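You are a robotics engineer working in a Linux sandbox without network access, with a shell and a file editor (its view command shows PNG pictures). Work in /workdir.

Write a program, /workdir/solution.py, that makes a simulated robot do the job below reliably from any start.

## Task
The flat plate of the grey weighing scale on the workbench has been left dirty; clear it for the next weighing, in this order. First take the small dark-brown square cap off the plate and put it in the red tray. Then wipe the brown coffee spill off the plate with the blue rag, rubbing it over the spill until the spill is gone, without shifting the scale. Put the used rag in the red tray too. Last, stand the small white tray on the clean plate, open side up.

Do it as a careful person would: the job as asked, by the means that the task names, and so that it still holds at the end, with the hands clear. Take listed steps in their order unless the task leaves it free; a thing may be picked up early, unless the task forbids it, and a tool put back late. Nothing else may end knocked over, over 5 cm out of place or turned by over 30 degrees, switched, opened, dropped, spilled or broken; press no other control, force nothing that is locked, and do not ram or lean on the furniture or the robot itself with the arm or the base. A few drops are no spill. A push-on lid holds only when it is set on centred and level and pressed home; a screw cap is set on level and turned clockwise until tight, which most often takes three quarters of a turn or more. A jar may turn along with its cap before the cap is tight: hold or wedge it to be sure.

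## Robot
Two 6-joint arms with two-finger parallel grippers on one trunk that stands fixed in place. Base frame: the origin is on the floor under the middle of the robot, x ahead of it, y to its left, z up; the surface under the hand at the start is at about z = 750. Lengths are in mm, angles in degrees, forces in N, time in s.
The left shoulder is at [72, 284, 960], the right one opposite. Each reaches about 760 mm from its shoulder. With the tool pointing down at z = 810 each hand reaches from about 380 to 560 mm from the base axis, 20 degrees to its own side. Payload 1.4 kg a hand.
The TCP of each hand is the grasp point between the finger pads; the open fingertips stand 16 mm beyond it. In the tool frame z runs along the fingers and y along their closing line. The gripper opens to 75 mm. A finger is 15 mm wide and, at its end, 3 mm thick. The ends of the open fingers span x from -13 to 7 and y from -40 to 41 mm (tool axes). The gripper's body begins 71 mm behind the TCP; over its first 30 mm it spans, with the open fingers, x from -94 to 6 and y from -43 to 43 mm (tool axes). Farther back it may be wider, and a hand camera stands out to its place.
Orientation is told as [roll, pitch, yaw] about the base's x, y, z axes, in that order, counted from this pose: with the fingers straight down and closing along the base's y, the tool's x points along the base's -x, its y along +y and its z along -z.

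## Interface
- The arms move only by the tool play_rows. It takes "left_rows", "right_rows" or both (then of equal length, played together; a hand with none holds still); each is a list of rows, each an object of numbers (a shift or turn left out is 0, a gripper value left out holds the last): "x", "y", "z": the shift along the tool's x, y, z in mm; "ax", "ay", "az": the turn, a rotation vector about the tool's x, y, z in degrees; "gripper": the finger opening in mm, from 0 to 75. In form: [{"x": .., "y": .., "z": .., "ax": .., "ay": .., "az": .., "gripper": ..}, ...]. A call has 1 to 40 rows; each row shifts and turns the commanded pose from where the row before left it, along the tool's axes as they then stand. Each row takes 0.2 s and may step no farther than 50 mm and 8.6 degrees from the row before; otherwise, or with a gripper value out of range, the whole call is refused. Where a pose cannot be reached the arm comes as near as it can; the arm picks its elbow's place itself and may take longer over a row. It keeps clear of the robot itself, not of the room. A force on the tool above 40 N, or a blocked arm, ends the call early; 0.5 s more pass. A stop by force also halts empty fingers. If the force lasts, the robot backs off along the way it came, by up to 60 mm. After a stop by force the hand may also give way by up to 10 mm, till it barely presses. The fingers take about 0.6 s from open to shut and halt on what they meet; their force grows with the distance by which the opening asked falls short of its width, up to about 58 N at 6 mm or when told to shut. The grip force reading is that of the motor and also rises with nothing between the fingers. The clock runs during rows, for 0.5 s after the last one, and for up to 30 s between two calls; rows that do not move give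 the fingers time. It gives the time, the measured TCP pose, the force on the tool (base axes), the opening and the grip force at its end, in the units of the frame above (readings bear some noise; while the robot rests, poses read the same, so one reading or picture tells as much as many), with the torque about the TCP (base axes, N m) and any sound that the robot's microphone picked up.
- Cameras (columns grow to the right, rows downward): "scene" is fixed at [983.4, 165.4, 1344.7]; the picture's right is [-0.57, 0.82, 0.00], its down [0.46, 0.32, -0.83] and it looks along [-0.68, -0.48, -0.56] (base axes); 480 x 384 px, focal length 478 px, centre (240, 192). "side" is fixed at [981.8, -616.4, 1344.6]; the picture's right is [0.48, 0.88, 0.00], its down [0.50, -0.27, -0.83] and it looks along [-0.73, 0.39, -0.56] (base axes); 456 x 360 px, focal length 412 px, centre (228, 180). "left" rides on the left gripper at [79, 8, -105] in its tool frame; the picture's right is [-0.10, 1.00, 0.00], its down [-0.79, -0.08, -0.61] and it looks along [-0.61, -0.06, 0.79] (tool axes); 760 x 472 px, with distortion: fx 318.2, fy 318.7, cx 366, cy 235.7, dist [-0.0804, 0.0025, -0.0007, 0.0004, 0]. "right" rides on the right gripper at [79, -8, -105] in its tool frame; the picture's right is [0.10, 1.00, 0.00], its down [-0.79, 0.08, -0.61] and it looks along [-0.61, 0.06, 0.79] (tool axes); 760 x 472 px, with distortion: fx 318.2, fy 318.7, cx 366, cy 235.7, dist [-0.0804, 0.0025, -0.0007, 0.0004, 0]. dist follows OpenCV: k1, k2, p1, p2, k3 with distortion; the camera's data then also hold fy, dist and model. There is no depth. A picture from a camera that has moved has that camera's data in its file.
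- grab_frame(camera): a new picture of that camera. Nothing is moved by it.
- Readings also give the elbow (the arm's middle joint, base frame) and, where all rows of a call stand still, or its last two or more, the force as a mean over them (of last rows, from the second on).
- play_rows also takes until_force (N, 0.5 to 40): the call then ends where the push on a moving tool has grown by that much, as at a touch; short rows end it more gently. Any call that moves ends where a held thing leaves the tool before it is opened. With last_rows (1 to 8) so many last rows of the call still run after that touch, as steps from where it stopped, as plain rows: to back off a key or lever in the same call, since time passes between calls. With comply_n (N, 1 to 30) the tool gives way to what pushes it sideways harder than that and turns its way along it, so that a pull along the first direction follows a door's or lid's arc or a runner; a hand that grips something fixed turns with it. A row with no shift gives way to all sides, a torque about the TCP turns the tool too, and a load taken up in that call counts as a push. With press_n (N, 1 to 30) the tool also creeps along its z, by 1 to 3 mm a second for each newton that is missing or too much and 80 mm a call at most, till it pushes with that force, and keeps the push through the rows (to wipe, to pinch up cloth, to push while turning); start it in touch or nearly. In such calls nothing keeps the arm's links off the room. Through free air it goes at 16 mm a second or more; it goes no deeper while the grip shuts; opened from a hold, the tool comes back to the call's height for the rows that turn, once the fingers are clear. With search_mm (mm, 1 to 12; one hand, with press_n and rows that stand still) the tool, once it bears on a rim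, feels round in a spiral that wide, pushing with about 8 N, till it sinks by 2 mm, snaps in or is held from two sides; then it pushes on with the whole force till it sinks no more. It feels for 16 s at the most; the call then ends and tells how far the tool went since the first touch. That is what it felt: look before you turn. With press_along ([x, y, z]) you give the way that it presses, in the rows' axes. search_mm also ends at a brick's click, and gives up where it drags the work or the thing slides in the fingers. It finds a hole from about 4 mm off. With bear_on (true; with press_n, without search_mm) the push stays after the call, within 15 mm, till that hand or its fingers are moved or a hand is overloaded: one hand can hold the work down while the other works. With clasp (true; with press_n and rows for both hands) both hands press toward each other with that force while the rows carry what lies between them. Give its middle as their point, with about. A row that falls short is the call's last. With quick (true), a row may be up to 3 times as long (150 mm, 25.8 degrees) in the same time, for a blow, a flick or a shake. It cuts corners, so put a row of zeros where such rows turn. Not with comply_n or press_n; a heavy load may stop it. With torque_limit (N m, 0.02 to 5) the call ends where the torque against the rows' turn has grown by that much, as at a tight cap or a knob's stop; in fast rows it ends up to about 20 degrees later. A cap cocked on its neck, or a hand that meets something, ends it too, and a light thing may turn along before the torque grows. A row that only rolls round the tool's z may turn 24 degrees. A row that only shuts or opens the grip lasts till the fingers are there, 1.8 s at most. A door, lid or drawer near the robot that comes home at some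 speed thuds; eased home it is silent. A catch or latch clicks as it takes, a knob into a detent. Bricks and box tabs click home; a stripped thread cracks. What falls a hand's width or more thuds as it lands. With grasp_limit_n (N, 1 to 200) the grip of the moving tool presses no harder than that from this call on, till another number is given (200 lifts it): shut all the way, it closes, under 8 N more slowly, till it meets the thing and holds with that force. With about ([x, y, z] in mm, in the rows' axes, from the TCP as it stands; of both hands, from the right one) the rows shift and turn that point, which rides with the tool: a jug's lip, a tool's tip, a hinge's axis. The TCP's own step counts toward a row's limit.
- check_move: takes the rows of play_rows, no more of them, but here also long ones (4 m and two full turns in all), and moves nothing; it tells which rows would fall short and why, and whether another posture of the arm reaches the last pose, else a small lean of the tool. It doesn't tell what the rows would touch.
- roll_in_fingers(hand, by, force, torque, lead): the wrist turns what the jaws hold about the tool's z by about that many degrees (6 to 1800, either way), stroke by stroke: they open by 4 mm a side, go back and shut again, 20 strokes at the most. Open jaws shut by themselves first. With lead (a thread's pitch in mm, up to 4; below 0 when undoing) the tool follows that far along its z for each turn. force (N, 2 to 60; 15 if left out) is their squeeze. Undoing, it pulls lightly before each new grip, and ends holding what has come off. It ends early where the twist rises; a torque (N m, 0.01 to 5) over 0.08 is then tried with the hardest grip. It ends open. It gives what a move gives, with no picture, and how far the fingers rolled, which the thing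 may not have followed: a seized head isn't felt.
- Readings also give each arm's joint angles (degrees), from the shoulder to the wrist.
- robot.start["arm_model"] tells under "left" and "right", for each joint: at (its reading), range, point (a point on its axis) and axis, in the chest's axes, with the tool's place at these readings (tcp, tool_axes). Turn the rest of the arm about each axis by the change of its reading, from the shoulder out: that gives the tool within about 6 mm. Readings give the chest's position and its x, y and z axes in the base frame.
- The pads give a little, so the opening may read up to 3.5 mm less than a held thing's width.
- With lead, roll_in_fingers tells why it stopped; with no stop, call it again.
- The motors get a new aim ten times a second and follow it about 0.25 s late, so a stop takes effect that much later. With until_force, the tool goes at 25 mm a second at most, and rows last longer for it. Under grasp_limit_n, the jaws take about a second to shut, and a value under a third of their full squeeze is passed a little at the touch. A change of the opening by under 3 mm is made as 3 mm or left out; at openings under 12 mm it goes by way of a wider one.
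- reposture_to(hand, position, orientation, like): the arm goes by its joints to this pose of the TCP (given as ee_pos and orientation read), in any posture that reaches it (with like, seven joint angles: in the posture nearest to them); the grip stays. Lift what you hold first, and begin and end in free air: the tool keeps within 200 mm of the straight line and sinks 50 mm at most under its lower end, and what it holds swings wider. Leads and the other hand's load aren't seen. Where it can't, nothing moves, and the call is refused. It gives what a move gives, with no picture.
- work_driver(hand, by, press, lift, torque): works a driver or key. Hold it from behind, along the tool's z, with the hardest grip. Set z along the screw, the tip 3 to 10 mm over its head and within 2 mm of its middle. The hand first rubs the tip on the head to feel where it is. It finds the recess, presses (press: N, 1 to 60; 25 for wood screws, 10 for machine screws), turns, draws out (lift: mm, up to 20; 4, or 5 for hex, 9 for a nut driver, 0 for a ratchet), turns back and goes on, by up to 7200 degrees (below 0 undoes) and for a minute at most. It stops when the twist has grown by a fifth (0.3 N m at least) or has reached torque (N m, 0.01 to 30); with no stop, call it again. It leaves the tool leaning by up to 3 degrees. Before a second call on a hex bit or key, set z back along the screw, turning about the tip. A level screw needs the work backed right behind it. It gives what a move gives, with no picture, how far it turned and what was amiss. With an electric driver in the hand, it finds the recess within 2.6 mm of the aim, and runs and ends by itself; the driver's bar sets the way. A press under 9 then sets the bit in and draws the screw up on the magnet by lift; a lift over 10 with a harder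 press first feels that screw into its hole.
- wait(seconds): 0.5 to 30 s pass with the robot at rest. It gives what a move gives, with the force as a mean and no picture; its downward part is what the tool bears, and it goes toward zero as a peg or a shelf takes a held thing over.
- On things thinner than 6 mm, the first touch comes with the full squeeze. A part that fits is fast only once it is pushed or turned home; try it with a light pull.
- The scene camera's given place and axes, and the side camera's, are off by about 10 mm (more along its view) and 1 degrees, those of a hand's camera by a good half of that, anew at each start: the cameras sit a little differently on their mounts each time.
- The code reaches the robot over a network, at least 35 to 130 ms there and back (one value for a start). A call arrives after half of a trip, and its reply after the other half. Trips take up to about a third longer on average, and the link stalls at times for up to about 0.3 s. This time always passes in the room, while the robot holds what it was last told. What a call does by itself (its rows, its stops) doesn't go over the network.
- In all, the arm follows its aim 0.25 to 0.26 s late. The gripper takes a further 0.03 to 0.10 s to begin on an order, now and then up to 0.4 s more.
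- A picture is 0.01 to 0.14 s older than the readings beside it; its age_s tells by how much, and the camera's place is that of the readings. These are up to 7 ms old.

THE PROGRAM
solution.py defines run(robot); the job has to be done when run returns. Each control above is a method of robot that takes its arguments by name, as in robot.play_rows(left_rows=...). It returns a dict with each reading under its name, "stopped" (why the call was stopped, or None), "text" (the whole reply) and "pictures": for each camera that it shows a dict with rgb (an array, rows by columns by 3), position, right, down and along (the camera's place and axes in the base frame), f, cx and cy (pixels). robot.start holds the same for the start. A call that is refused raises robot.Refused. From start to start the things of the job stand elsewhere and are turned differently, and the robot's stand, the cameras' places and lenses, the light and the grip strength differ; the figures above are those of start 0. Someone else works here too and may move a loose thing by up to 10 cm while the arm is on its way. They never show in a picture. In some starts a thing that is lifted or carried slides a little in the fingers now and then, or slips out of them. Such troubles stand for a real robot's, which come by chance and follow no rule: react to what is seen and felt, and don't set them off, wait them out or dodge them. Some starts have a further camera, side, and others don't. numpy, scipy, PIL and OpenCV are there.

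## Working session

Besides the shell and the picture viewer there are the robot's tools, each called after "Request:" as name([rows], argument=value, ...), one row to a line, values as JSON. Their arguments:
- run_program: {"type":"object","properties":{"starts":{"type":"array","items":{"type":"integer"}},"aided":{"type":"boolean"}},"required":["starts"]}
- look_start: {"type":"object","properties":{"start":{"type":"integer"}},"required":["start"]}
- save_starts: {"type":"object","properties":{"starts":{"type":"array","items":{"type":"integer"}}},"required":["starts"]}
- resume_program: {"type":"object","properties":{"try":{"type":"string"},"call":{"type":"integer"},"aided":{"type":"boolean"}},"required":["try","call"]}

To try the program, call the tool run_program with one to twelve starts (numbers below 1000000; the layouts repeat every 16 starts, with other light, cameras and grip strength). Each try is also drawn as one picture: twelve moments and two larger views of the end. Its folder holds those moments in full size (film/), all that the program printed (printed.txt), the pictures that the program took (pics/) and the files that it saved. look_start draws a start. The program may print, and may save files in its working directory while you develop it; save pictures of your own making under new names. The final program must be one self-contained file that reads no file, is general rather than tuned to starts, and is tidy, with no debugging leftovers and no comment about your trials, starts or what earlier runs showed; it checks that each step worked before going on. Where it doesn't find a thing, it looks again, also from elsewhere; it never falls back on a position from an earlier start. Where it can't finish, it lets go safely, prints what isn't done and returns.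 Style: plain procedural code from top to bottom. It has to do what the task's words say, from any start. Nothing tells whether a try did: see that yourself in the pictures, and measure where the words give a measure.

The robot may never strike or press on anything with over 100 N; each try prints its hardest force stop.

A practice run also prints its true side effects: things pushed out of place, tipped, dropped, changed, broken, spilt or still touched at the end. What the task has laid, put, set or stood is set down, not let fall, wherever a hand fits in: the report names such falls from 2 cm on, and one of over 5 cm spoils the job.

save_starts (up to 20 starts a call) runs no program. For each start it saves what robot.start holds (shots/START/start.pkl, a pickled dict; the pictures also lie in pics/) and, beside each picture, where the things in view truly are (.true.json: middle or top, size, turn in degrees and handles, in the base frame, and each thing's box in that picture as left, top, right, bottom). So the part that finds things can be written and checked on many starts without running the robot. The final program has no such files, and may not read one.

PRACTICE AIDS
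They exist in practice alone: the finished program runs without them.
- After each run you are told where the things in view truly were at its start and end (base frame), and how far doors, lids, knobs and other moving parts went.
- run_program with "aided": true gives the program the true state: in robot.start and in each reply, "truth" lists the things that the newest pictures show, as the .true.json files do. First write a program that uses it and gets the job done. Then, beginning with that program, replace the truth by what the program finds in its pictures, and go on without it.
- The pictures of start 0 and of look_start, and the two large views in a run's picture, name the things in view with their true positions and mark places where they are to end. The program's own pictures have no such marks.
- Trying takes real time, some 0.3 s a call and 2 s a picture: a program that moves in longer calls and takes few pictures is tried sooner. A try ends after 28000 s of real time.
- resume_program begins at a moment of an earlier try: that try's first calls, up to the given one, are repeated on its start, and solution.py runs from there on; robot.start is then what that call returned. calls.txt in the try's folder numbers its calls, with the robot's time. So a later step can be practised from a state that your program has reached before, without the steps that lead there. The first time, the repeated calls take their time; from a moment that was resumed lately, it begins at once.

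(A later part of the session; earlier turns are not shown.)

```bash
cd /workdir && cat src/a_see.py | sed -n 331,620p; cat src/z_dev.py; cat dev/build.py; cat dev/resume.py
```

```text
    (read_position, read_axes), (position, axes) = read_pose(s), hand_pose(s, state)
    mount = axes @ turn(state[MOUNT_TURN]) @ read_axes.T
    return position + axes @ state[MOUNT_SHIFT] + mount @ (view.told[0] - read_position), mount @ view.told[1]


def update(s, guess, misfit):
    """The state and covariance that best fit both the estimate so far and a new measurement."""
    weight = np.linalg.inv(np.linalg.cholesky(s.covariance))
    fit = least_squares(lambda x: np.r_[np.arcsinh(misfit(guess + x)), weight @ (guess + x - s.state)],
                        np.zeros(len(guess)), method="lm", max_nfev=400)
    return guess + fit.x, np.linalg.inv(fit.jac.T @ fit.jac)


def loosen(s, part, spread):
    s.covariance[part, part] += np.diag(np.square(spread))


def hide_fingers(s, view):
    position, axes = hand_pose(s)
    half = s.reading[s.hand + "_finger_gap"] / 2
    finger = np.array([(7, 0, 17), (7, 3, 17), (-13, 0, 16), (-35, 0, -60), (7, 0, -71), (7, 22, -71), (7, 20, -45)])
    for side in (-1, 1):
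        hide(view, ((finger + [0, half, 0]) * [1, side, 1]) @ axes.T + position, 4)
    body = np.array([(x, y, z) for x in (-20, 8) for y in (-62, 62) for z in (-65, -110)])
    hide(view, body @ axes.T + position, 4)


def hide_held_rag(s):
    """A used rag is not blue all over, so blank out all the room in which it hangs."""
    if s.held == "rag":
        position, axes = hand_pose(s)
        strip = np.array([(x, y, 16) for x in (-50, 55) for y in (-40, 40)]) @ axes.T + position
        hide(s.view, np.r_[strip, strip - 100 * UP], 0)


def fit_things(s, view, guess, names):
    """Refine camera and things together.  Gives state, covariance and the share of each outline that fits."""
    for reach in (9, 6, 4):
        edges = {name: match_edges(view, name, guess[SLOT[name]], reach) for name in names}

        def misfit(state):
            eye = camera_pose(s, view, state)
            return np.concatenate([edge_misfit(edges[name], eye, state[SLOT[name]]) for name in names]
                                  + [(hand_pose(s, state)[0] - read_pose(s)[0]) / 20])

        guess, covariance = update(s, guess, misfit)
        view.eye = camera_pose(s, view, guess)
    fitting = {name: np.sum(np.abs(edge_misfit(edges[name], view.eye, guess[SLOT[name]])) < 1) for name in names}
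    return guess, covariance, {name: (fitting[name] / len(e.seen), e.seen.mean()) for name, e in edges.items()}


def start_estimate(s, hand):
    """Begin with an arm: its hand may be tilted by several degrees, but lies near its reading."""
    s.hand, s.arm = hand, s.robot.start["arm_model"][hand]
    (position, s.commanded), s.angles = read_pose(s), np.array(s.reading[hand + "_joint angles"], float)
    s.places, s.tint, s.held, s.load = {}, None, None, None
    s.state = np.zeros(34)
    s.covariance = np.diag(np.square([2, 3, 0.01, 4, 5, 3, 2.5] + [0.6] * 3 + [7] * 3 + [1] * 18 + [25] * 3))
    s.state, s.covariance = update(s, s.state, lambda state: (hand_pose(s, state)[0] - position) / 7)


def set_thing(s, name, pose, level=True):
    """Start afresh with a thing's pose; its height and tilt are left open unless it stands level."""
    part = SLOT[name]
    s.state[part] = pose
    s.covariance[part, :] = s.covariance[:, part] = 0
    loosen(s, part, [60, 60, 0.3, 0.2, 0.2, 20] if level else [60, 60, 10, 8, 8, 20])


def take_view(s):
    """A new picture from the working hand.  The joints' offsets drift as the joints turn."""
    angles = np.array(s.reading[s.hand + "_joint angles"], float)
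    loosen(s, JOINTS, np.minimum(0.1 + 0.1 * np.sqrt(np.abs(angles - s.angles)), 0.6))
    s.angles = angles
    view = s.view = make_view(s.robot.grab_frame(camera=s.hand)["pictures"][s.hand], s.tint)
    view.eye, (position, axes) = camera_pose(s, view, s.state), hand_pose(s)
    view.mount = (view.eye[0] - position) @ axes, axes.T @ view.eye[1]
    hide_fingers(s, view)
    view.with_rag = view.planes.copy()
    blue = (np.nan_to_num(likeness("blue", view.planes)) > 0.5).astype(np.uint8)
    view.planes[cv2.dilate(cv2.erode(blue, np.ones((7, 7))), np.ones((13, 13))) > 0] = np.nan
    return view


def seat_camera(s, view, rgb):
    """Learn how the camera sits on the hand from where it sees the open fingertips."""
    pixels, score = find_fingertips(rgb, s.hand)

    def misfit(state):
        position, axes = hand_pose(s, state)
        view.eye = camera_pose(s, view, state)
        return (project(view, np.array([(6, -39, 15.5), (6, 39, 15.5)]) @ axes.T + position) - pixels).ravel() / 1.5

    if score > 0.5:
        s.state, s.covariance = update(s, s.state, misfit)
    return score > 0.5


def lock_on(s, spot):
    """Find the red tray near a spot while the hand's true tilt is still unknown by several degrees."""
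    name, view, trials, fits = "red tray", s.view, [], []
    for pitch in np.arange(-9, 10, 3):
        for roll in np.arange(-6, 7, 3):
            guess = s.state.copy()
            guess[MOUNT_TURN] += [roll, pitch, 0]
            view.eye = camera_pose(s, view, guess)
            score, guess[SLOT[name]] = search(view, name, spot, 180, BENCH, np.arange(0, 180, 6), 4)
            trials.append((score, guess))
    for score, guess in sorted(trials, key=lambda trial: -trial[0])[:4]:
        set_thing(s, name, guess[SLOT[name]])
        view.eye = camera_pose(s, view, guess)
        fits.append(fit_things(s, view, guess, [name]))
        note("lock", score, guess[MOUNT_TURN], guess[SLOT[name]], fits[-1][2], fits[-1][0][:7])  #DEV
    state, covariance, shares = max(fits, key=lambda fit: fit[2][name][0])
    if shares[name][0] > 0.7:
        s.state, s.covariance, s.tint = state, covariance, view.tint
        s.places[name] = state[SLOT[name]].copy()
    return shares[name][0], state[SLOT[name]][:3]


def visible_share(view, points):
    return np.isfinite(sample(view, points[None])[0, :, 0]).mean()


def marks_of(name, pose):
    return to_base(pose, np.concatenate([marks for _, marks, _ in MARKS[name]]) + SIZE[name][2] * UP)


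def ground(s, points, margin=0.0):
    """The height of the bench, the scale or the trays under some points."""
    height = np.full(len(points), BENCH)
    for name in SLOT.keys() & s.places.keys():
        pose = s.places[name]
        over = inside(name, pose, points, -margin)
        if name != "scale":
            height[over] = np.maximum(height[over], pose[2] + 3)
            over &= ~inside(name, pose, points, margin + 3)
        height[over] = np.maximum(height[over], pose[2] + SIZE[name][2])
    return height


def search_thing(s, view, name, wanted):
    """Where the picture shows the scale or a tray, and whether that is a new place; None if it doesn't."""
    last, score, pose = s.places.get(name), -1, None
    if last is not None:
        score, pose = search(view, name, last, 20, last[2], last[5] + np.arange(-6, 7, 2), 2)
        pose[3:5] = last[3:5]
        seen = visible_share(view, marks_of(name, last))
        if seen < 0.15 or score < (0 if name == "scale" else 0.3 * seen):
            pose = None
    best = None if pose is None else (pose, False)
    if wanted:
        middle, span, least = (s.middle, 340, 0.45) if last is None else (last, 150, 0.45)
        if name == "scale":
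            spill_score, spill = search(view, "spill", middle, span, PLATE, [0], 3)
            middle, span, least = (spill, 70, 0.17) if spill_score > 0.45 else (middle, span, 0.36)
        for foot in (BENCH, PLATE) if name == "white tray" else (BENCH,):
            wide_score, pose = search(view, name, middle, span, foot, np.arange(0, SYMMETRY[name], 3), 2.5)
            least = max(least, 0.4 * visible_share(view, marks_of(name, pose)))
            fitting = name != "white tray" or inside("scale", s.places["scale"], pose[:3]) == (foot == PLATE)
            note("   wide", name, round(float(wide_score), 2), round(least, 2), pose)  #DEV
            if fitting and wide_score > max(least, score + 0.1):
                score, best = wide_score - 0.1, (pose, True)
    note("   search", name, round(float(score), 2), best)  #DEV
    return best


def look(s, *wanted):
    """Take a picture and bring the estimate up to date.  Gives the names of the things that it shows."""
    view = take_view(s)
    dev_keep(s, wanted)  #DEV
    for name in s.places.keys() & {"red tray", "white tray"}:
        loosen(s, SLOT[name], [3, 3, 0, 0, 0, 1.5])
    found = {name: search_thing(s, view, name, name in wanted) for name in SLOT if name != s.held}
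    found = {name: result for name, result in found.items() if result}
    before = s.state, s.covariance
    while found:
        s.state, s.covariance = before[0].copy(), before[1].copy()
        guess = s.state.copy()
        for name, (pose, new) in found.items():
            guess[SLOT[name]] = pose
            if new:
                set_thing(s, name, pose, name != "white tray" or stands_level(s, pose))
        view.eye = camera_pose(s, view, guess)
        state, covariance, shares = fit_things(s, view, guess, found)
        note("   fit", {n: np.round(v, 2) for n, v in shares.items()})  #DEV
        doubtful = [name for name, (fitting, seen) in shares.items() if fitting < max(0.12, 0.5 * seen)]
        if not doubtful:
            s.state, s.covariance = state, covariance
            s.places.update({name: state[SLOT[name]].copy() for name in SLOT if name in found or name in s.places})
            break
        del found[min(doubtful, key=lambda name: shares[name][0])]
    else:
        s.state, s.covariance = before
    view.eye = camera_pose(s, view, s.state)
    dev_look(s, found)  #DEV
    return set(found)


def stands_level(s, pose):
    """Whether the white tray is wholly on the scale or wholly off it."""
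    on_scale = inside("scale", s.places["scale"], to_base(pose, outline(105, 60, 0, 15)[0]))
    return on_scale.all() or not on_scale.any()


def see_cap(s):
    """The cap's pose in the newest picture, on whatever it stands; None if it isn't there.

    Its sides look like its top, so its outline is matched a little lower down."""
    middle, best_score, best = s.places.get("cap", s.guesses.get("cap", s.places["scale"])), 0.2, None
    for foot in (PLATE, BENCH + 2):
        score, pose = search(s.view, "cap", middle, 200, foot - 5, np.arange(0, 180, 15), 2)
        note("   cap", round(float(score), 2), pose)  #DEV
        below = ground(s, pose[None, :3])[0]
        if abs(below - foot) < 9 and score > best_score:
            best_score, best = score, search(s.view, "cap", pose, 8, below - 5, np.arange(0, 180, 4), 0.75)[1]
            best[2] = below
    return best


def largest_patch(mask):
    count, labels, stats, _ = cv2.connectedComponentsWithStats(mask.astype(np.uint8))
    return labels == (1 + np.argmax(stats[1:, cv2.CC_STAT_AREA]) if count > 1 else -1)


def rag_view(s):
    """The newest picture with the rag left in."""
    return SimpleNamespace(**{**vars(s.view), "planes": s.view.with_rag})


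def blue_patch(s, middle, span, z):
    """The points of the largest blue patch that the newest picture shows at a height."""
    points = grid(middle, span, 2, z)
    colours = sample(rag_view(s), points)
    return points[largest_patch(cv2.GaussianBlur(np.nan_to_num(likeness("blue", colours)), (0, 0), 1.5) > 0.5)]


def see_rag(s):
    """The rag's pose in the newest picture, flat or crumpled; None if it isn't there."""
    last = s.places.get("rag")
    blue = blue_patch(s, *((s.guesses.get("rag", s.middle), 300) if last is None else (last, 230)), BENCH + 10)
    if len(blue) < 400:
        return None
    score, pose = search(rag_view(s), "rag", blue.mean(axis=0), 80, BENCH, np.arange(0, 90, 3), 2)
    seen = visible_share(rag_view(s), marks_of("rag", pose))
    note("   rag", len(blue), round(float(score), 2), round(seen, 2), pose)  #DEV
    if score > max(0.25 if last is None else 0.12, 0.45 * seen):
        return pose
    if last is not None and np.sum(np.linalg.norm(blue[:, :2] - last[:2], axis=1) < 25) > 200:
        return last
    along = np.linalg.svd(blue - blue.mean(axis=0), full_matrices=False)[2][0]
    return np.r_[blue.mean(axis=0)[:2], ground(s, blue.mean(axis=0)[None])[0], 0, 0, bearing(along)]


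def locate(s, name):
    """Look for a thing from where the hand is.  Gives its pose, or None."""
    if name in SLOT:
        return s.places[name] if name in look(s, name) else None
    look(s)
    pose = see_cap(s) if name == "cap" else see_rag(s)
    if pose is not None:
        s.places[name] = pose
    dev_thing(s, name, pose)  #DEV
    return pose


def see_brown(s, points):
    """How much browner than the plate a square grid of its points is; NaN where they can't be judged."""
    points = to_base(s.places["scale"], points)
    colours = sample(s.view, points)
    glare = cv2.remap(s.view.picture["rgb"], project(s.view, points).astype(np.float32), None, cv2.INTER_LINEAR)
    seen = np.isfinite(colours[..., 0]) & (glare.max(axis=2) < 245)
    if seen.mean() < 0.15:
        return np.full(seen.shape, np.nan)
    brown = colours[..., 1] - colours[..., 2]
    brown = np.where(seen, np.clip(brown - np.median(brown[seen]), -0.1, 0.1), 0)
    dev_spill(s, cv2.GaussianBlur(brown, (0, 0), 2.5), seen)  #DEV
    return np.where(seen, cv2.GaussianBlur(brown, (0, 0), 2.5), np.nan)


# DEV helpers
import time as _time
np.set_printoptions(precision=1, suppress=True, linewidth=220)
_LOG = open("log.txt", "w")
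_N = {'scale': 'kitchen scale', 'red tray': 'reject tray', 'white tray': 'weighing tray', 'cap': 'square bottle cap', 'rag': 'cleaning rag'}
_D = SimpleNamespace(truth={}, calls=0, pics=0)
TRIES = 5


def note(*a):
    print(*a, file=_LOG, flush=True)


def dev_start(s):
    real = s.robot

    def wrapped(name):
        def call(**kw):
            _D.calls += 1
            if _D.calls > 520:
                raise RuntimeError("dev call limit")
            r = getattr(real, name)(**kw)
            if name == "grab_frame":
                _D.truth.update({t['name']: t for t in r.get('truth', [])})
            return r
        return call
    _D.truth.update({t['name']: t for t in real.start.get('truth', [])})
    s.robot = SimpleNamespace(start=real.start, Refused=real.Refused, **{n: wrapped(n) for n in ("play_rows", "grab_frame", "check_move", "wait")})


def dev_move(s, poses, options):
    r, h = s.reading, s.hand
    p, R = hand_pose(s)
    note(f"  [{_D.calls}] {r['time_s']:.1f} move", p, polar(s, (p, R))[3:], 'off', poses[-1][0] - p if poses else '', 'F', r[h + '_contact_force'], 'gap', r[h + '_finger_gap'], r[h + '_grip_force'],
         'press' if 'press_n' in options else '', r['stopped'] or '', [l for l in r['text'].split('\n') if not l.startswith(('left', 'right_', 'right j', 'chest', 'time_s', 'stopped'))] or '')


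def dev_thing(s, name, pose):
    t = _D.truth.get(_N[name])
    o = ''
    if t and pose is not None and 'scale' in s.places and _N['scale'] in _D.truth:
        sc = _D.truth[_N['scale']]
        true = np.r_[t['centre'][:2], t.get('foot_top_z', [750])[0]]
        rel = to_thing(s.places['scale'], pose[:3]) - to_thing(np.r_[sc['centre'][:2], 750, 0, 0, sc['yaw']], true)
        o = f"err {pose[:3] - true} yaw {wrap(pose[5] - t.get('yaw', 0), SYMMETRY[name]):.1f} rel {rel} tilt {t.get('tilt')} {t.get('corners', '')}"
    note("      ", name, pose, o)


def dev_look(s, found):
    note(f"  [{_D.calls}] look", list(found), 'dq', s.state[:7], 'tcp err', hand_pose(s)[0] - read_pose(s)[0], 'mount', s.state[7:13])
    for name in found:
        dev_thing(s, name, s.places[name])
    im = s.view.picture['rgb'][..., ::-1].copy()
    for name, pose in s.places.items():
        pts = marks_of(name, pose)
        for u in project(s.view, pts[np.isfinite(sample(s.view, pts[None])[0, :, 0])]):
            cv2.circle(im, tuple(np.rint(u).astype(int).tolist()), 1, (0, 255, 0) if name in found else (0, 255, 255), -1)
    cv2.imwrite(f"v{_D.calls:03d}.jpg", im)


def dev_spill(s, brown, seen):
    im = np.dstack([np.clip(128 + brown / .05 * 127, 0, 255)] * 3).astype(np.uint8)
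    im[~seen] = (120, 0, 0)
    note("   brown max %.3f" % brown.max())
    cv2.imwrite(f"s{_D.calls:03d}.png", im)


def dev_keep(s, wanted):
    import pickle
    d = {k: v for k, v in vars(s).items() if k not in ('robot', 'view', 'brightest')}
    d['reading'] = {k: v for k, v in s.reading.items() if k not in ('pictures', 'truth')}
    pickle.dump((d, wanted, {k: v for k, v in s.view.picture.items() if k != 'rgb'}, _D.truth), open(f"k{_D.calls:03d}.pkl", "wb"))
    cv2.imwrite(f"k{_D.calls:03d}.png", s.view.picture['rgb'][..., ::-1])
import sys,re
src=''.join(open(f'/workdir/src/{n}.py').read() for n in ('a_see','b_move','c_job'))
if 'final' in sys.argv: src=''.join(l for l in src.splitlines(True) if '#DEV' not in l)
else: src+=open('/workdir/src/z_dev.py').read()
compile(src,'solution.py','exec');open('/workdir/solution.py','w').write(src);print(len(src.splitlines()),'lines')
"""python3 dev/resume.py RUN K FIRST_STEP [extra.py]: a dev build that goes on from the state kept at look K (resume at call K)."""
import sys,pickle,base64,subprocess
subprocess.run(['python3','/workdir/dev/build.py'])
d=pickle.load(open(f'/workdir/runs/{sys.argv[1]}/k{int(sys.argv[2]):03d}.pkl','rb'))[0]
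d.setdefault('bumps',[])
src=open('/workdir/solution.py').read()
a='    s.guesses = first_guesses(robot)\n'
src=src.replace(a,f'    import pickle, base64\n    vars(s).update(pickle.loads(base64.b64decode({base64.b64encode(pickle.dumps(d))!r})))\n    _D.calls = {int(sys.argv[2])}\n    look(s)\n')
src=src.replace('enumerate(steps):',f'list(enumerate(steps))[{sys.argv[3]}:]:')
if len(sys.argv)>4: src+=open(sys.argv[4]).read()
open('/workdir/solution.py','w').write(src)
```

```bash
cd /workdir && ls runs | tail -15 && ls runs/019_start81 | head -100 | tr '\n' ' ' && grep -n "!!!!!\|=====" runs/019_start81/log.txt
```

```text
017_start34
017_start49
017_start65
017_start7
018_start49
019_start16
019_start19
019_start21
019_start23
019_start24
019_start25
019_start33
019_start34
019_start50
019_start81
calls.txt film film.png k009.pkl k009.png k014.pkl k014.png k017.pkl k017.png k021.pkl k021.png k025.pkl k025.png k026.pkl k026.png k027.pkl k027.png k028.pkl k028.png k032.pkl k032.png k037.pkl k037.png k040.pkl k040.png k043.pkl k043.png k048.pkl k048.png k056.pkl k056.png k066.pkl k066.png k067.pkl k067.png k070.pkl k070.png k071.pkl k071.png k075.pkl k075.png k076.pkl k076.png k077.pkl k077.png k081.pkl k081.png k085.pkl k085.png k091.pkl k091.png k093.pkl k093.png k101.pkl k101.png k105.pkl k105.png k109.pkl k109.png k118.pkl k118.png k122.pkl k122.png k123.pkl k123.png k127.pkl k127.png k136.pkl k136.png k140.pkl k140.png k154.pkl k154.png k155.pkl k155.png k159.pkl k159.png k160.pkl k160.png k165.pkl k165.png k166.pkl k166.png k171.pkl k171.png k172.pkl k172.png k177.pkl k177.png k178.pkl k178.png k179.pkl k179.png k184.pkl k184.png k185.pkl k185.png k189.pkl k189.png k193.pkl 6:===== find the scale
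69:===== put the cap in the red tray
197:===== wipe the plate and put the rag in the red tray
541:===== stand the white tray on the plate
617:!!!!! stopped in row 4 (left hand): the held thing left the tool; the commanded pose is now the measured one
623:===== stand the white tray on the plate
706:!!!!! no way to reach the place
708:===== stand the white tray on the plate
791:!!!!! no way to reach the place
793:===== stand the white tray on the plate
876:!!!!! no way to reach the place
878:===== stand the white tray on the plate
961:!!!!! no way to reach the place
```

```bash
cd /workdir && sed -n 541,706p runs/019_start81/log.txt | cut -c1-230
```

```text
===== stand the white tray on the plate
   search scale 0.12 (array([193. , 331.3, 750. ,   0.1,   0.2, 317. ]), False)
   search red tray 0.0 None
   wide white tray 0.12 0.45 [353.6 671.3 750.    0.    0.   57. ]
   wide white tray 0.24 0.45 [346.1 651.3 768.    0.    0.   33. ]
   search white tray -1.0 None
   fit {'scale': array([0.1, 0.2])}
  [179] look ['scale'] dq [ 0.4  0.9  0.  -0.5 -1.6  1.   2.8] tcp err [2.2 5.4 0.4] mount [-0.1 -0.5 -0.2 -1.7  3.9  1.4]
       scale [191.  331.2 750.1   0.1   0.2 315.1] err [-0.  -0.8  0.1] yaw 0.1 rel [0. 0. 0.] tilt 0 
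    option -7.16 0.0 [ 50.1 458.2 930. ] [158.6  93.6 -29.9 -70.6   0.    0.   -0. ]
      check 0 0 12 13 every row is in reach
  [181] 264.7 move [208.  469.1 909.9] [ 41.1   1.5 -13.4  -0.2] off [ 1.2 -3.8 -0.9] F [-1.7, -3.0, -0.7] gap 74.9 0.1   
  [182] 267.0 move [119.1 477.9 918.1] [-15.1   0.5  -5.7  -0. ] off [3.7 2.  1.5] F [1.7, -2.1, -1.9] gap 74.9 0.0   
  [183] 269.2 move [ 51.2 461.2 932.8] [-70.1   0.3  -0.3  -0. ] off [-1.1 -3.  -2.8] F [2.1, 1.1, 0.1] gap 74.9 0.0   
   search scale 0.06 None
   search red tray -0.05 None
   wide white tray 0.91 0.45 [ 53.6 503.8 750.    0.    0.  171. ]
   wide white tray 0.6 0.45 [ 48.6 498.8 768.    0.    0.  171. ]
   search white tray 0.81 (array([ 53.6, 503.8, 750. ,   0. ,   0. , 171. ]), True)
   fit {'white tray': array([1., 1.])}
  [184] look ['white tray'] dq [ 0.5  1.2  0.  -0.1 -1.7  1.1  2.8] tcp err [-6.9  5.8 -0.1] mount [-0.1 -0.5 -0.1 -1.7  3.9  1.5]
       white tray [ 52.4 499.8 750.   -0.   -0.  171.9] err [-2.6 -1.2  0. ] yaw -1.1 rel [-1.6 -1.8 -0.8] tilt 0 
   search scale 0.05 None
   search red tray -0.06 None
   wide white tray 0.96 0.45 [ 52.4 499.8 750.    0.    0.  171. ]
   wide white tray 0.48 0.45 [ 52.4 494.8 768.    0.    0.  171. ]
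   search white tray 0.99 (array([ 52.4, 499.8, 750. ,  -0. ,  -0. , 171.9]), False)
   fit {'white tray': array([1., 1.])}
  [185] look ['white tray'] dq [ 0.5  1.2  0.  -0.1 -1.7  1.1  2.8] tcp err [-6.7  5.6 -0.2] mount [-0.1 -0.5 -0.1 -1.7  3.9  1.5]
       white tray [ 52.6 499.7 750.   -0.   -0.  171.9] err [-2.4 -1.3  0. ] yaw -1.1 rel [-1.6 -1.7 -0.8] tilt 0 
    option 5.08 3.17 [ 79.  534.8 822.2] [ 235.7   85.3 -137.7  -93.4   -0.    22.    -0. ]
      check 0 0 4 16 every row is in reach
  [187] 273.0 move [ 98.7 523.1 834.3] [-88.3   0.9  21.8   0.2] off [4.4 8.3 2.3] F [-3.2, -2.0, 0.6] gap 74.9 0.0   
  [188] 273.8 move [105.6 534.5 836.8] [-87.3   0.6  21.8   0.1] off [-2.5 -3.1 -0.3] F [-2.1, -3.6, -0.1] gap 74.9 0.1   
   search scale 0.02 None
   search red tray 0.02 None
   wide white tray 0.7 0.45 [ 47.6 499.7 750.    0.    0.  171. ]
   wide white tray 0.43 0.45 [ 45.1 504.7 768.    0.    0.  171. ]
   search white tray 0.75 (array([ 50.6, 497.7, 750. ,  -0. ,  -0. , 171.9]), False)
   fit {'white tray': array([0.8, 0.8])}
  [189] look ['white tray'] dq [ 0.6  1.3  0.  -0.3 -2.1  0.8  2.9] tcp err [-2.9  3.9 -2.9] mount [-0.1 -0.5 -0.2 -1.8  3.9  1.5]
       white tray [ 52.3 500.  750.   -0.   -0.  172.1] err [-2.7 -1.   0. ] yaw -0.9 rel [-2.2 -1.7 -0.7] tilt 0 
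  approach white tray 0.6595377589209943
  [190] 275.4 move [107.5 535.5 835.9] [-87.1   0.8  21.6   0.2] off  F [-0.7, -2.0, -0.1] gap 29.9 0.0   
  [191] 276.1 move [104.7 532.4 837. ] [-87.3  -0.1  22.1  -0. ] off [-2.  -0.5 -0.4] F [0.9, 0.6, 0.1] gap 29.9 0.1   
  close in white tray 0.0
  [192] 277.3 move [ 88.7 533.  805.7] [-90.9  -0.1  21.9  -0. ] off [ 0.7  0.7 -2.3] F [1.4, -0.1, 2.3] gap 29.9 0.0   
   search scale 0.0 None
   search red tray 0.0 None
   wide white tray 0.79 0.45 [ 52.3 500.  750.    0.    0.  171. ]
   wide white tray 0.41 0.45 [ 59.8 510.  768.    0.    0.  174. ]
   search white tray 0.84 (array([ 52.3, 500. , 750. ,  -0. ,  -0. , 172.1]), False)
   fit {'white tray': array([0.9, 0.9])}
  [193] look ['white tray'] dq [ 0.7  1.2  0.  -0.3 -2.1  0.8  2.9] tcp err [-3.1  3.8 -2.5] mount [-0.1 -0.5 -0.2 -1.8  3.9  1.6]
       white tray [ 52.  500.3 750.   -0.   -0.  172.3] err [-3.  -0.7  0. ] yaw -0.7 rel [-2.8 -1.8 -0.7] tilt 0 
  close in white tray 0.7445112709689021
  [194] 279.0 move [ 79.1 535.5 775.7] [-92.7   0.2  21.8   0. ] off [-1.   0.2  0.6] F [1.2, -1.5, 2.6] gap 29.9 0.0   
   search scale 0.0 None
   search red tray 0.0 None
   wide white tray 0.74 0.45 [ 52.  500.3 750.    0.    0.  171. ]
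   wide white tray 0.36 0.45 [ 59.5 510.3 768.    0.    0.  174. ]
   search white tray 0.78 (array([ 52. , 500.3, 750. ,  -0. ,  -0. , 172.3]), False)
   fit {'white tray': array([0.8, 0.8])}
  [195] look ['white tray'] dq [ 0.7  1.2  0.  -0.3 -2.3  0.8  3. ] tcp err [-3.2  3.9 -2.6] mount [-0.1 -0.5 -0.2 -1.8  3.9  1.6]
       white tray [ 52.3 501.3 750.   -0.   -0.  172.3] err [-2.7  0.3  0. ] yaw -0.7 rel [-3.3 -0.9 -0.7] tilt 0 
  close in white tray 1.0184612592583928
  [196] 281.9 move [ 78.2 535.6 775.1] [-92.9   0.3  21.8   0. ] off  F [0.5, -0.7, 1.7] gap 2.5 33.6   
  [197] 283.3 move [ 77.3 533.4 815.8] [-93.2  -0.8  22.2  -0.2] off [1.1 3.2 6.4] F [-0.6, -0.1, -3.0] gap 2.5 34.7   
   search scale 0.01 None
   search red tray 0.0 None
  [198] look [] dq [ 0.7  1.2  0.  -0.3 -2.3  0.8  3. ] tcp err [-2.9  4.5 -2.5] mount [-0.1 -0.5 -0.2 -1.8  3.9  1.6]
  in hand 46 47 [ 49.7 498.5 791.3  -1.1   0.6 172.1] [ 50.5 496.8 790.9  -1.3   0.3 173.3]
       white tray [ 50.5 496.8 790.9  -1.3   0.3 173.3] err [-1.5 -0.2  0.9] yaw -0.7 rel [-2.3 -0.4  0.2] tilt 1 
    option 4.31 0.11 [256.3 298.6 856.4] [ 196.5   -0.4 -103.5  -90.3    0.5   22.1    0.1]
      check 60 0 12 24 every row is in reach
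  [200] 285.1 move [137.6 549.1 819.2] [-93.7   0.   21.5   0. ] off [ 0.1 -3.  -2.5] F [-0.6, 1.3, -0.1] gap 0.7 0.0  stopped in row 4 (left hand): the held thing left the tool; the commanded pose is now the measured one 
!!!!! stopped in row 4 (left hand): the held thing left the tool; the commanded pose is now the measured one
  [201] 286.1 move [137.3 549.2 819.1] [-93.8   0.   21.5   0. ] off  F [-0.1, 0.4, -0.1] gap 20.9 0.1   
  [202] 287.0 move [143.9 545.4 839.9] [-92.5  -0.5  21.8  -0.1] off [2.  0.5 2.4] F [-0.8, 1.0, -2.7] gap 20.9 0.0   
  [203] 288.3 move [160.3 541.2 877.2] [-88.3  -0.2  21.6  -0. ] off [-0.7 -0.6  2.3] F [-0.8, 0.9, -2.1] gap 20.9 0.1   
  [204] 289.4 move [160.6 541.6 878.1] [-88.3   0.   21.4   0. ] off  F [0.7, 0.5, -1.0] gap 74.9 0.1   
  [205] 290.2 move [160.7 541.6 878.1] [-88.2   0.   21.4   0. ] off  F [-0.1, 0.6, -1.2] gap 74.9 0.0   
===== stand the white tray on the plate
   search scale 0.08 None
   search red tray 0.14 (array([245.7, 121.1, 749.9,  -0.1,   0.3, 127.2]), False)
   wide white tray 0.88 0.45 [ 88.4 522.6 750.    0.    0.  168. ]
   wide white tray 0.44 0.45 [ 95.9 525.1 768.    0.    0.  168. ]
   search white tray 0.78 (array([ 88.4, 522.6, 750. ,   0. ,   0. , 168. ]), True)
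   fit {'red tray': array([0.2, 0.2]), 'white tray': array([0.9, 0.9])}
  [206] look ['red tray', 'white tray'] dq [ 0.6  1.1  0.  -0.4 -2.1  0.8  3.1] tcp err [-0.8  4.  -2.2] mount [-0.1 -0.5 -0.1 -1.8  3.9  1.6]
       red tray [245.6 120.9 749.9  -0.1   0.3 130. ] err [-1.4 -3.1 -0.1] yaw -2.0 rel [-0.3 -2.7  0.4] tilt 0 
       white tray [ 88.6 522.7 750.    0.   -0.  169.1] err [ 0.6 -0.3 -0. ] yaw -0.9 rel [-0.6  1.1 -0.7] tilt 0 
   search scale 0.07 None
   search red tray 0.14 (array([245.6, 120.9, 749.9,  -0.1,   0.3, 130. ]), False)
   wide white tray 0.88 0.45 [ 88.6 522.7 750.    0.    0.  168. ]
   wide white tray 0.49 0.45 [ 96.1 525.2 768.    0.    0.  171. ]
   search white tray 0.94 (array([ 88.6, 522.7, 750. ,   0. ,  -0. , 169.1]), False)
   fit {'red tray': array([0.2, 0.2]), 'white tray': array([0.9, 0.9])}
  [207] look ['red tray', 'white tray'] dq [ 0.6  1.1  0.  -0.4 -2.1  0.7  3.1] tcp err [-0.7  3.9 -2.1] mount [-0.1 -0.5 -0.1 -1.8  3.9  1.6]
       red tray [245.7 121.  749.9  -0.1   0.3 130.4] err [-1.3 -3.  -0.1] yaw -1.6 rel [-0.3 -2.6  0.4] tilt 0 
       white tray [ 88.8 522.6 750.    0.   -0.  169.1] err [ 0.8 -0.4 -0. ] yaw -0.9 rel [-0.5  1.3 -0.7] tilt 0 
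    option 3.58 0.57 [ 96.2 482.  818.5] [ 185.7   78.7 -141.4  -89.6    0.    -0.    -0. ]
      check 0 0 3 15 left hand would fall short: row 3, 4, 5, 6, 7, 8, 9, 10, 11, 12, 13, 14, 15 (row 3: the arm would meet the robot's body; short by 9.0 mm and 2.0 degre
    option 4.15 0.47 [ 81.9 484.7 820.9] [ 186.1   83.2 -139.   -94.1    0.    12.     0. ]
      check 0 0 3 15 left hand would fall short: row 3, 4, 5, 6, 7, 8, 9, 10, 11, 12, 13, 14, 15 (row 3: the arm would meet the robot's body; short by 14.0 mm and 2.0 degr
    option 3.29 2.05 [ 84.4 484.2 818.5] [ 186.    82.4 -141.4   86.7   -0.     0.    -0. ]
      check 0 0 12 24 left hand would fall short: row 13, 14, 16, 17, 18, 19, 20, 21, 23, 24 (row 13: the arm would meet the robot's body; short by 59.0 mm and 0.0 degrees;
    option 5.02 0.93 [110.7 479.2 819.6] [ 186.4   74.2 -140.3  -85.1    0.   -12.    -0. ]
      check 0 0 5 17 left hand would fall short: row 5, 6, 7, 8, 9, 10, 11, 12, 13, 14, 16, 17 (row 5: the arm would meet the robot's body; short by 5.0 mm and 2.0 degrees
    option 5.12 1.0 [ 67.  487.6 822.2] [ 187.8   87.8 -137.7  -98.7    0.    22.     0. ]
      check 0 0 4 16 left hand would fall short: row 4, 5, 6, 7, 8, 9, 10, 11, 12, 13, 14, 15, 16 (row 4: the arm would meet the robot's body; short by 22.0 mm and 2.0 deg
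    option 4.32 1.98 [ 70.  487.  819.6] [ 187.4   86.9 -140.3   82.2   -0.   -12.     0. ]
      check 0 0 12 24 left hand would fall short: row 13, 14, 16, 17, 18, 19, 20, 21, 23, 24 (row 13: the arm would meet the robot's body; short by 62.0 mm and 0.0 degrees;
    option 3.51 2.85 [ 66.8 487.6 818.5] [ 187.9   87.9 -141.4   81.2   -0.     0.    -0. ]
      check 0 0 12 24 left hand would fall short: row 13, 14, 16, 17, 18, 19, 20, 21, 23, 24 (row 13: the arm would meet the robot's body; short by 50.0 mm and 0.0 degrees;
    option 4.39 2.49 [ 98.8 481.5 820.9] [ 185.7   77.9 -139.    91.2   -0.    12.    -0. ]
      check 0 0 12 24 left hand would fall short: row 13, 14, 16, 17, 18, 19, 20, 21, 23, 24 (row 13: the arm would meet the robot's body; short by 57.0 mm and 0.0 degrees;
    option 5.7 1.8 [108.2 479.7 820. ] [ 186.2   74.9 -139.9  -85.8    0.   -22.    -0. ]
      check 0 0 6 18 left hand would fall short: row 7, 8, 10, 11, 12, 13, 14, 15, 17, 18 (row 7: the arm would meet the robot's body; short by 64.0 mm and 0.0 degrees; no
    option 6.3 1.2 [ 57.  489.5 819.8] [ 189.6   90.9 -140.1   78.2   -0.   -32.     0. ]
      check 0 0 12 24 left hand would fall short: row 12, 13, 14, 15, 16, 17, 18, 19, 20, 21, 23, 24 (row 12: the arm would meet the robot's body; short by 7.0 mm and 15.0 
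    option 4.08 3.46 [ 81.1 484.9 820.9] [ 186.2   83.5 -139.    85.7   -0.    12.    -0. ]
      check 0 0 12 24 left hand would fall short: row 13, 14, 16, 17, 18, 19, 20, 21, 23, 24 (row 13: the arm would meet the robot's body; short by 48.0 mm and 0.0 degrees;
    option 5.63 1.93 [ 54.8 489.9 820. ] [ 190.1   91.5 -139.9   77.6   -0.   -22.     0. ]
      check 0 0 12 24 left hand would fall short: row 13, 14, 16, 17, 18, 19, 20, 21, 23, 24 (row 13: the arm would meet the robot's body; short by 64.0 mm and 2.0 degrees;
    option 4.95 2.76 [ 52.3 490.4 819.6] [ 190.7   92.3 -140.3   76.8   -0.   -12.     0. ]
      check 0 0 12 24 left hand would fall short: row 13, 16, 17, 18, 19, 20, 21, 23, 24 (row 13: the arm would meet the robot's body; short by 53.0 mm and 0.0 degrees; no 
    option 4.15 3.91 [ 49.1 491.  818.5] [ 191.4   93.2 -141.4   75.9   -0.     0.    -0. ]
      check 0 0 11 23 left hand would fall short: row 12, 15, 16, 17, 18, 19, 20, 22 (row 12: the arm would meet the robot's body; short by 38.0 mm and 0.0 degrees; another
    option 5.06 3.49 [ 90.6 483.1 820. ] [ 185.7   80.5 -139.9  -91.4    0.   -22.    -0. ]
      check 0 0 6 18 left hand would fall short: row 7, 8, 10, 11, 12, 13, 14, 15, 17, 18 (row 7: the arm would meet the robot's body; short by 57.0 mm and 0.0 degrees; no
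    option 4.3 4.71 [ 63.4 488.3 820.9] [ 188.4   88.9 -139.    80.2   -0.    12.    -0. ]
      check 0 0 11 23 left hand would fall short: row 12, 15, 16, 18, 19, 20, 22 (row 12: the arm would meet the robot's body; short by 40.0 mm and 0.0 degrees; another pos
    option 3.58 0.57 [ 96.2 482.  818.5] [ 185.7   78.7 -141.4  -89.6    0.    -0.    -0. ]
      check 0 0 3 15 left hand would fall short: row 3, 4, 5, 6, 7, 8, 9, 10, 11, 12, 13, 14, 15 (row 3: the arm would meet the robot's body; short by 9.0 mm and 2.0 degre
    option 4.15 0.47 [ 81.9 484.7 820.9] [ 186.1   83.2 -139.   -94.1    0.    12.     0. ]
      check 0 0 3 15 left hand would fall short: row 3, 4, 5, 6, 7, 8, 9, 10, 11, 12, 13, 14, 15 (row 3: the arm would meet the robot's body; short by 14.0 mm and 2.0 degr
    option 3.29 2.05 [ 84.4 484.2 818.5] [ 186.    82.4 -141.4   86.7   -0.     0.    -0. ]
      check 0 0 12 24 left hand would fall short: row 13, 14, 16, 17, 18, 19, 20, 21, 22, 23, 24 (row 13: the arm would meet the robot's body; short by 59.0 mm and 0.0 degr
    option 5.02 0.93 [110.7 479.2 819.6] [ 186.4   74.2 -140.3  -85.1    0.   -12.    -0. ]
      check 0 0 5 17 left hand would fall short: row 5, 6, 7, 8, 9, 10, 11, 12, 13, 14, 15, 16, 17 (row 5: the arm would meet the robot's body; short by 5.0 mm and 2.0 deg
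    option 5.12 1.0 [ 67.  487.6 822.2] [ 187.8   87.8 -137.7  -98.7    0.    22.     0. ]
      check 0 0 4 16 left hand would fall short: row 4, 5, 6, 7, 8, 9, 10, 11, 12, 13, 14, 15, 16 (row 4: the arm would meet the robot's body; short by 22.0 mm and 2.0 deg
    option 4.32 1.98 [ 70.  487.  819.6] [ 187.4   86.9 -140.3   82.2   -0.   -12.     0. ]
      check 0 0 12 24 left hand would fall short: row 13, 14, 16, 17, 18, 19, 20, 21, 22, 23, 24 (row 13: the arm would meet the robot's body; short by 62.0 mm and 0.0 degr
    option 3.51 2.85 [ 66.8 487.6 818.5] [ 187.9   87.9 -141.4   81.2   -0.     0.    -0. ]
      check 0 0 12 24 left hand would fall short: row 13, 14, 16, 17, 18, 19, 20 (row 13: the arm would meet the robot's body; short by 50.0 mm and 0.0 degrees; no clear po
    option 4.39 2.49 [ 98.8 481.5 820.9] [ 185.7   77.9 -139.    91.2   -0.    12.    -0. ]
      check 0 0 12 24 left hand would fall short: row 13, 14, 16, 17, 18, 19, 20, 21, 22, 23, 24 (row 13: the arm would meet the robot's body; short by 57.0 mm and 0.0 degr
    option 5.7 1.8 [108.2 479.7 820. ] [ 186.2   74.9 -139.9  -85.8    0.   -22.    -0. ]
      check 0 0 6 18 left hand would fall short: row 7, 8, 10, 11, 12, 13, 14, 15, 16, 17, 18 (row 7: the arm would meet the robot's body; short by 64.0 mm and 0.0 degrees
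    option 6.3 1.2 [ 57.  489.5 819.8] [ 189.6   90.9 -140.1   78.2   -0.   -32.     0. ]
      check 0 0 12 24 left hand would fall short: row 12, 13, 14, 15, 16, 17, 18, 19, 20, 21, 22, 23, 24 (row 12: the arm would meet the robot's body; short by 7.0 mm and 1
    option 4.08 3.46 [ 81.1 484.9 820.9] [ 186.2   83.5 -139.    85.7   -0.    12.    -0. ]
      check 0 0 12 24 left hand would fall short: row 13, 14, 16, 17, 18, 19, 20, 21, 22, 23, 24 (row 13: the arm would meet the robot's body; short by 48.0 mm and 0.0 degr
    option 5.63 1.93 [ 54.8 489.9 820. ] [ 190.1   91.5 -139.9   77.6   -0.   -22.     0. ]
      check 0 0 12 24 left hand would fall short: row 13, 14, 16, 17, 18, 19, 20, 21, 22, 23, 24 (row 13: the arm would meet the robot's body; short by 64.0 mm and 2.0 degr
    option 4.95 2.76 [ 52.3 490.4 819.6] [ 190.7   92.3 -140.3   76.8   -0.   -12.     0. ]
      check 0 0 12 24 left hand would fall short: row 13, 16, 17, 18, 19, 20 (row 13: the arm would meet the robot's body; short by 53.0 mm and 0.0 degrees; no clear postur
    option 4.15 3.91 [ 49.1 491.  818.5] [ 191.4   93.2 -141.4   75.9   -0.     0.    -0. ]
      check 0 0 11 23 left hand would fall short: row 12, 15, 16, 17, 18, 19 (row 12: the arm would meet the robot's body; short by 38.0 mm and 0.0 degrees; another posture
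    option 5.06 3.49 [ 90.6 483.1 820. ] [ 185.7   80.5 -139.9  -91.4    0.   -22.    -0. ]
      check 0 0 6 18 left hand would fall short: row 7, 8, 10, 11, 12, 13, 14, 15, 16, 17, 18 (row 7: the arm would meet the robot's body; short by 57.0 mm and 0.0 degrees
    option 4.3 4.71 [ 63.4 488.3 820.9] [ 188.4   88.9 -139.    80.2   -0.    12.    -0. ]
      check 0 0 11 23 left hand would fall short: row 12, 15, 16, 17, 18, 19 (row 12: the arm would meet the robot's body; short by 40.0 mm and 0.0 degrees; another posture
!!!!! no way to reach the place
```

View /workdir/runs/019_start81/film.png

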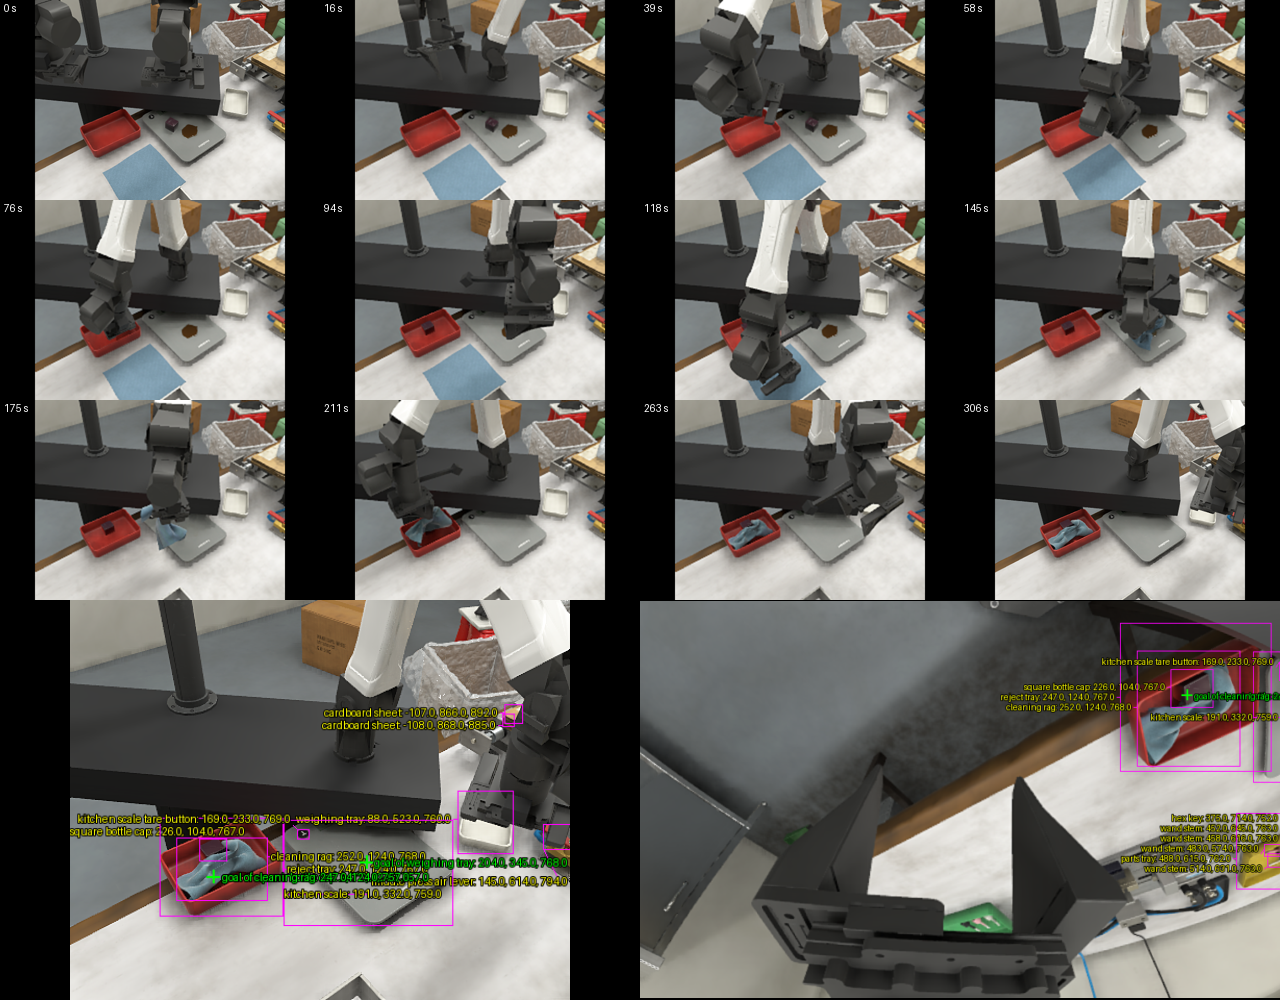

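```bash
cd /workdir && cat dev/replay.py && cat dev/ed.py && cat dev/brief.sh && ls runs | grep -E "start(1|17|33|49|65|81)$"
```

```text
"""Sequential replay of the looks of a run with the present code."""
import sys,glob,pickle,os,re,io,importlib.util,numpy as np,cv2
from types import SimpleNamespace
def load(path='/workdir/solution.py'):
    os.makedirs('/workdir/dev/out',exist_ok=True); os.chdir('/workdir/dev/out')
    spec=importlib.util.spec_from_file_location('sol',path); m=importlib.util.module_from_spec(spec); spec.loader.exec_module(m)
    m.dev_keep=lambda *a:None
    return m
def frames(run):
    for f in sorted(glob.glob(f'/workdir/runs/{run}/k*.pkl'),key=lambda f:int(re.search(r'k(\d+)',os.path.basename(f)).group(1))):
        d,wanted,pic,truth=pickle.load(open(f,'rb'))
        pic['rgb']=cv2.imread(f[:-3]+'png')[...,::-1].copy()
        yield int(os.path.basename(f)[1:-4]),d,wanted,pic,truth
def make(m,n,d,pic,truth):
    s=SimpleNamespace(**pickle.loads(pickle.dumps(d)))
    s.bumps=getattr(s,"bumps",[])
    s.robot=SimpleNamespace(grab_frame=lambda camera:{'pictures':{camera:pic}})
    m._D.truth=truth;m._D.calls=n
    return s
def rel(m,s,truth,name):
    t=truth[m._N[name]];sc=truth[m._N['scale']]
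    return m.to_thing(s.places['scale'],s.places[name][:3])[:2]-m.to_thing(np.r_[sc['centre'][:2],750,0,0,sc['yaw']],np.r_[t['centre'][:2],750])[:2]
def replay(m,run,verbose=True):
    s=None;out=[]
    for n,d,wanted,pic,truth in frames(run):
        t=make(m,n,d,pic,truth)
        if s is not None and s.hand==t.hand:
            t.state,t.covariance,t.angles=s.state,s.covariance,s.angles
            rec=t.places;t.places={k:v for k,v in s.places.items() if k in rec}
            for k in rec:
                if k not in m.SLOT: t.places[k]=rec[k]
                elif k not in t.places and s.held==k:
                    t.places[k]=rec[k];m.set_thing(t,k,rec[k],m.stands_level(t,rec[k]))
        s=t;p0,a0=m.hand_pose(s);log=[]
        m.note=lambda *a:log.append(a)
        found=m.look(s,*wanted)
        p,a=m.hand_pose(s)
        fits=' | '.join(' '.join(f"{k[:1]}{v[0]:.2f}/{v[1]:.2f}" for k,v in l[1].items()) for l in log if l[0].strip()=='fit')
        r={k[:1]:rel(m,s,truth,k) for k in found if k!='scale' and 'scale' in s.places and m._N[k] in truth}
        out.append((n,found,p-p0,m.turn_vector(a@a0.T),r))
        if verbose: print(n,'jump',p-p0,m.turn_vector(a@a0.T),'dq',s.state[:7],fits,r)
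    return out
if __name__=='__main__':
    m=load()
    for run in sys.argv[1:]: print('==',run);replay(m,run)
A,B,C,Z=['/workdir/src/%s.py'%n for n in('a_see','b_move','c_job','z_dev')]
def sub(f,a,b,n=1):
    t=open(f).read(); assert t.count(a)>=1,(f,a); assert n==0 or t.count(a)==n,(f,a,t.count(a)); open(f,'w').write(t.replace(a,b))
def between(f,a,b,new):
    t=open(f).read(); i=t.index(a); j=t.index(b,i+1) if b else len(t); open(f,'w').write(t[:i]+new+t[j:])
#!/bin/bash
# short form of a run's log
grep -v "search\|option\|check \|wide\|   fit \|   cap \|^lock\|\] look\|^       scale\|^       red tray\|^       white" /workdir/runs/$1/log.txt | sed 's/ tilt .*//; s/\[ */[/g; s/  */ /g' | cut -c1-${2:-150}
003_start1
010_start1
011_start1
012_start1
013_start1
016_start17
017_start49
017_start65
018_start49
019_start33
019_start81
```

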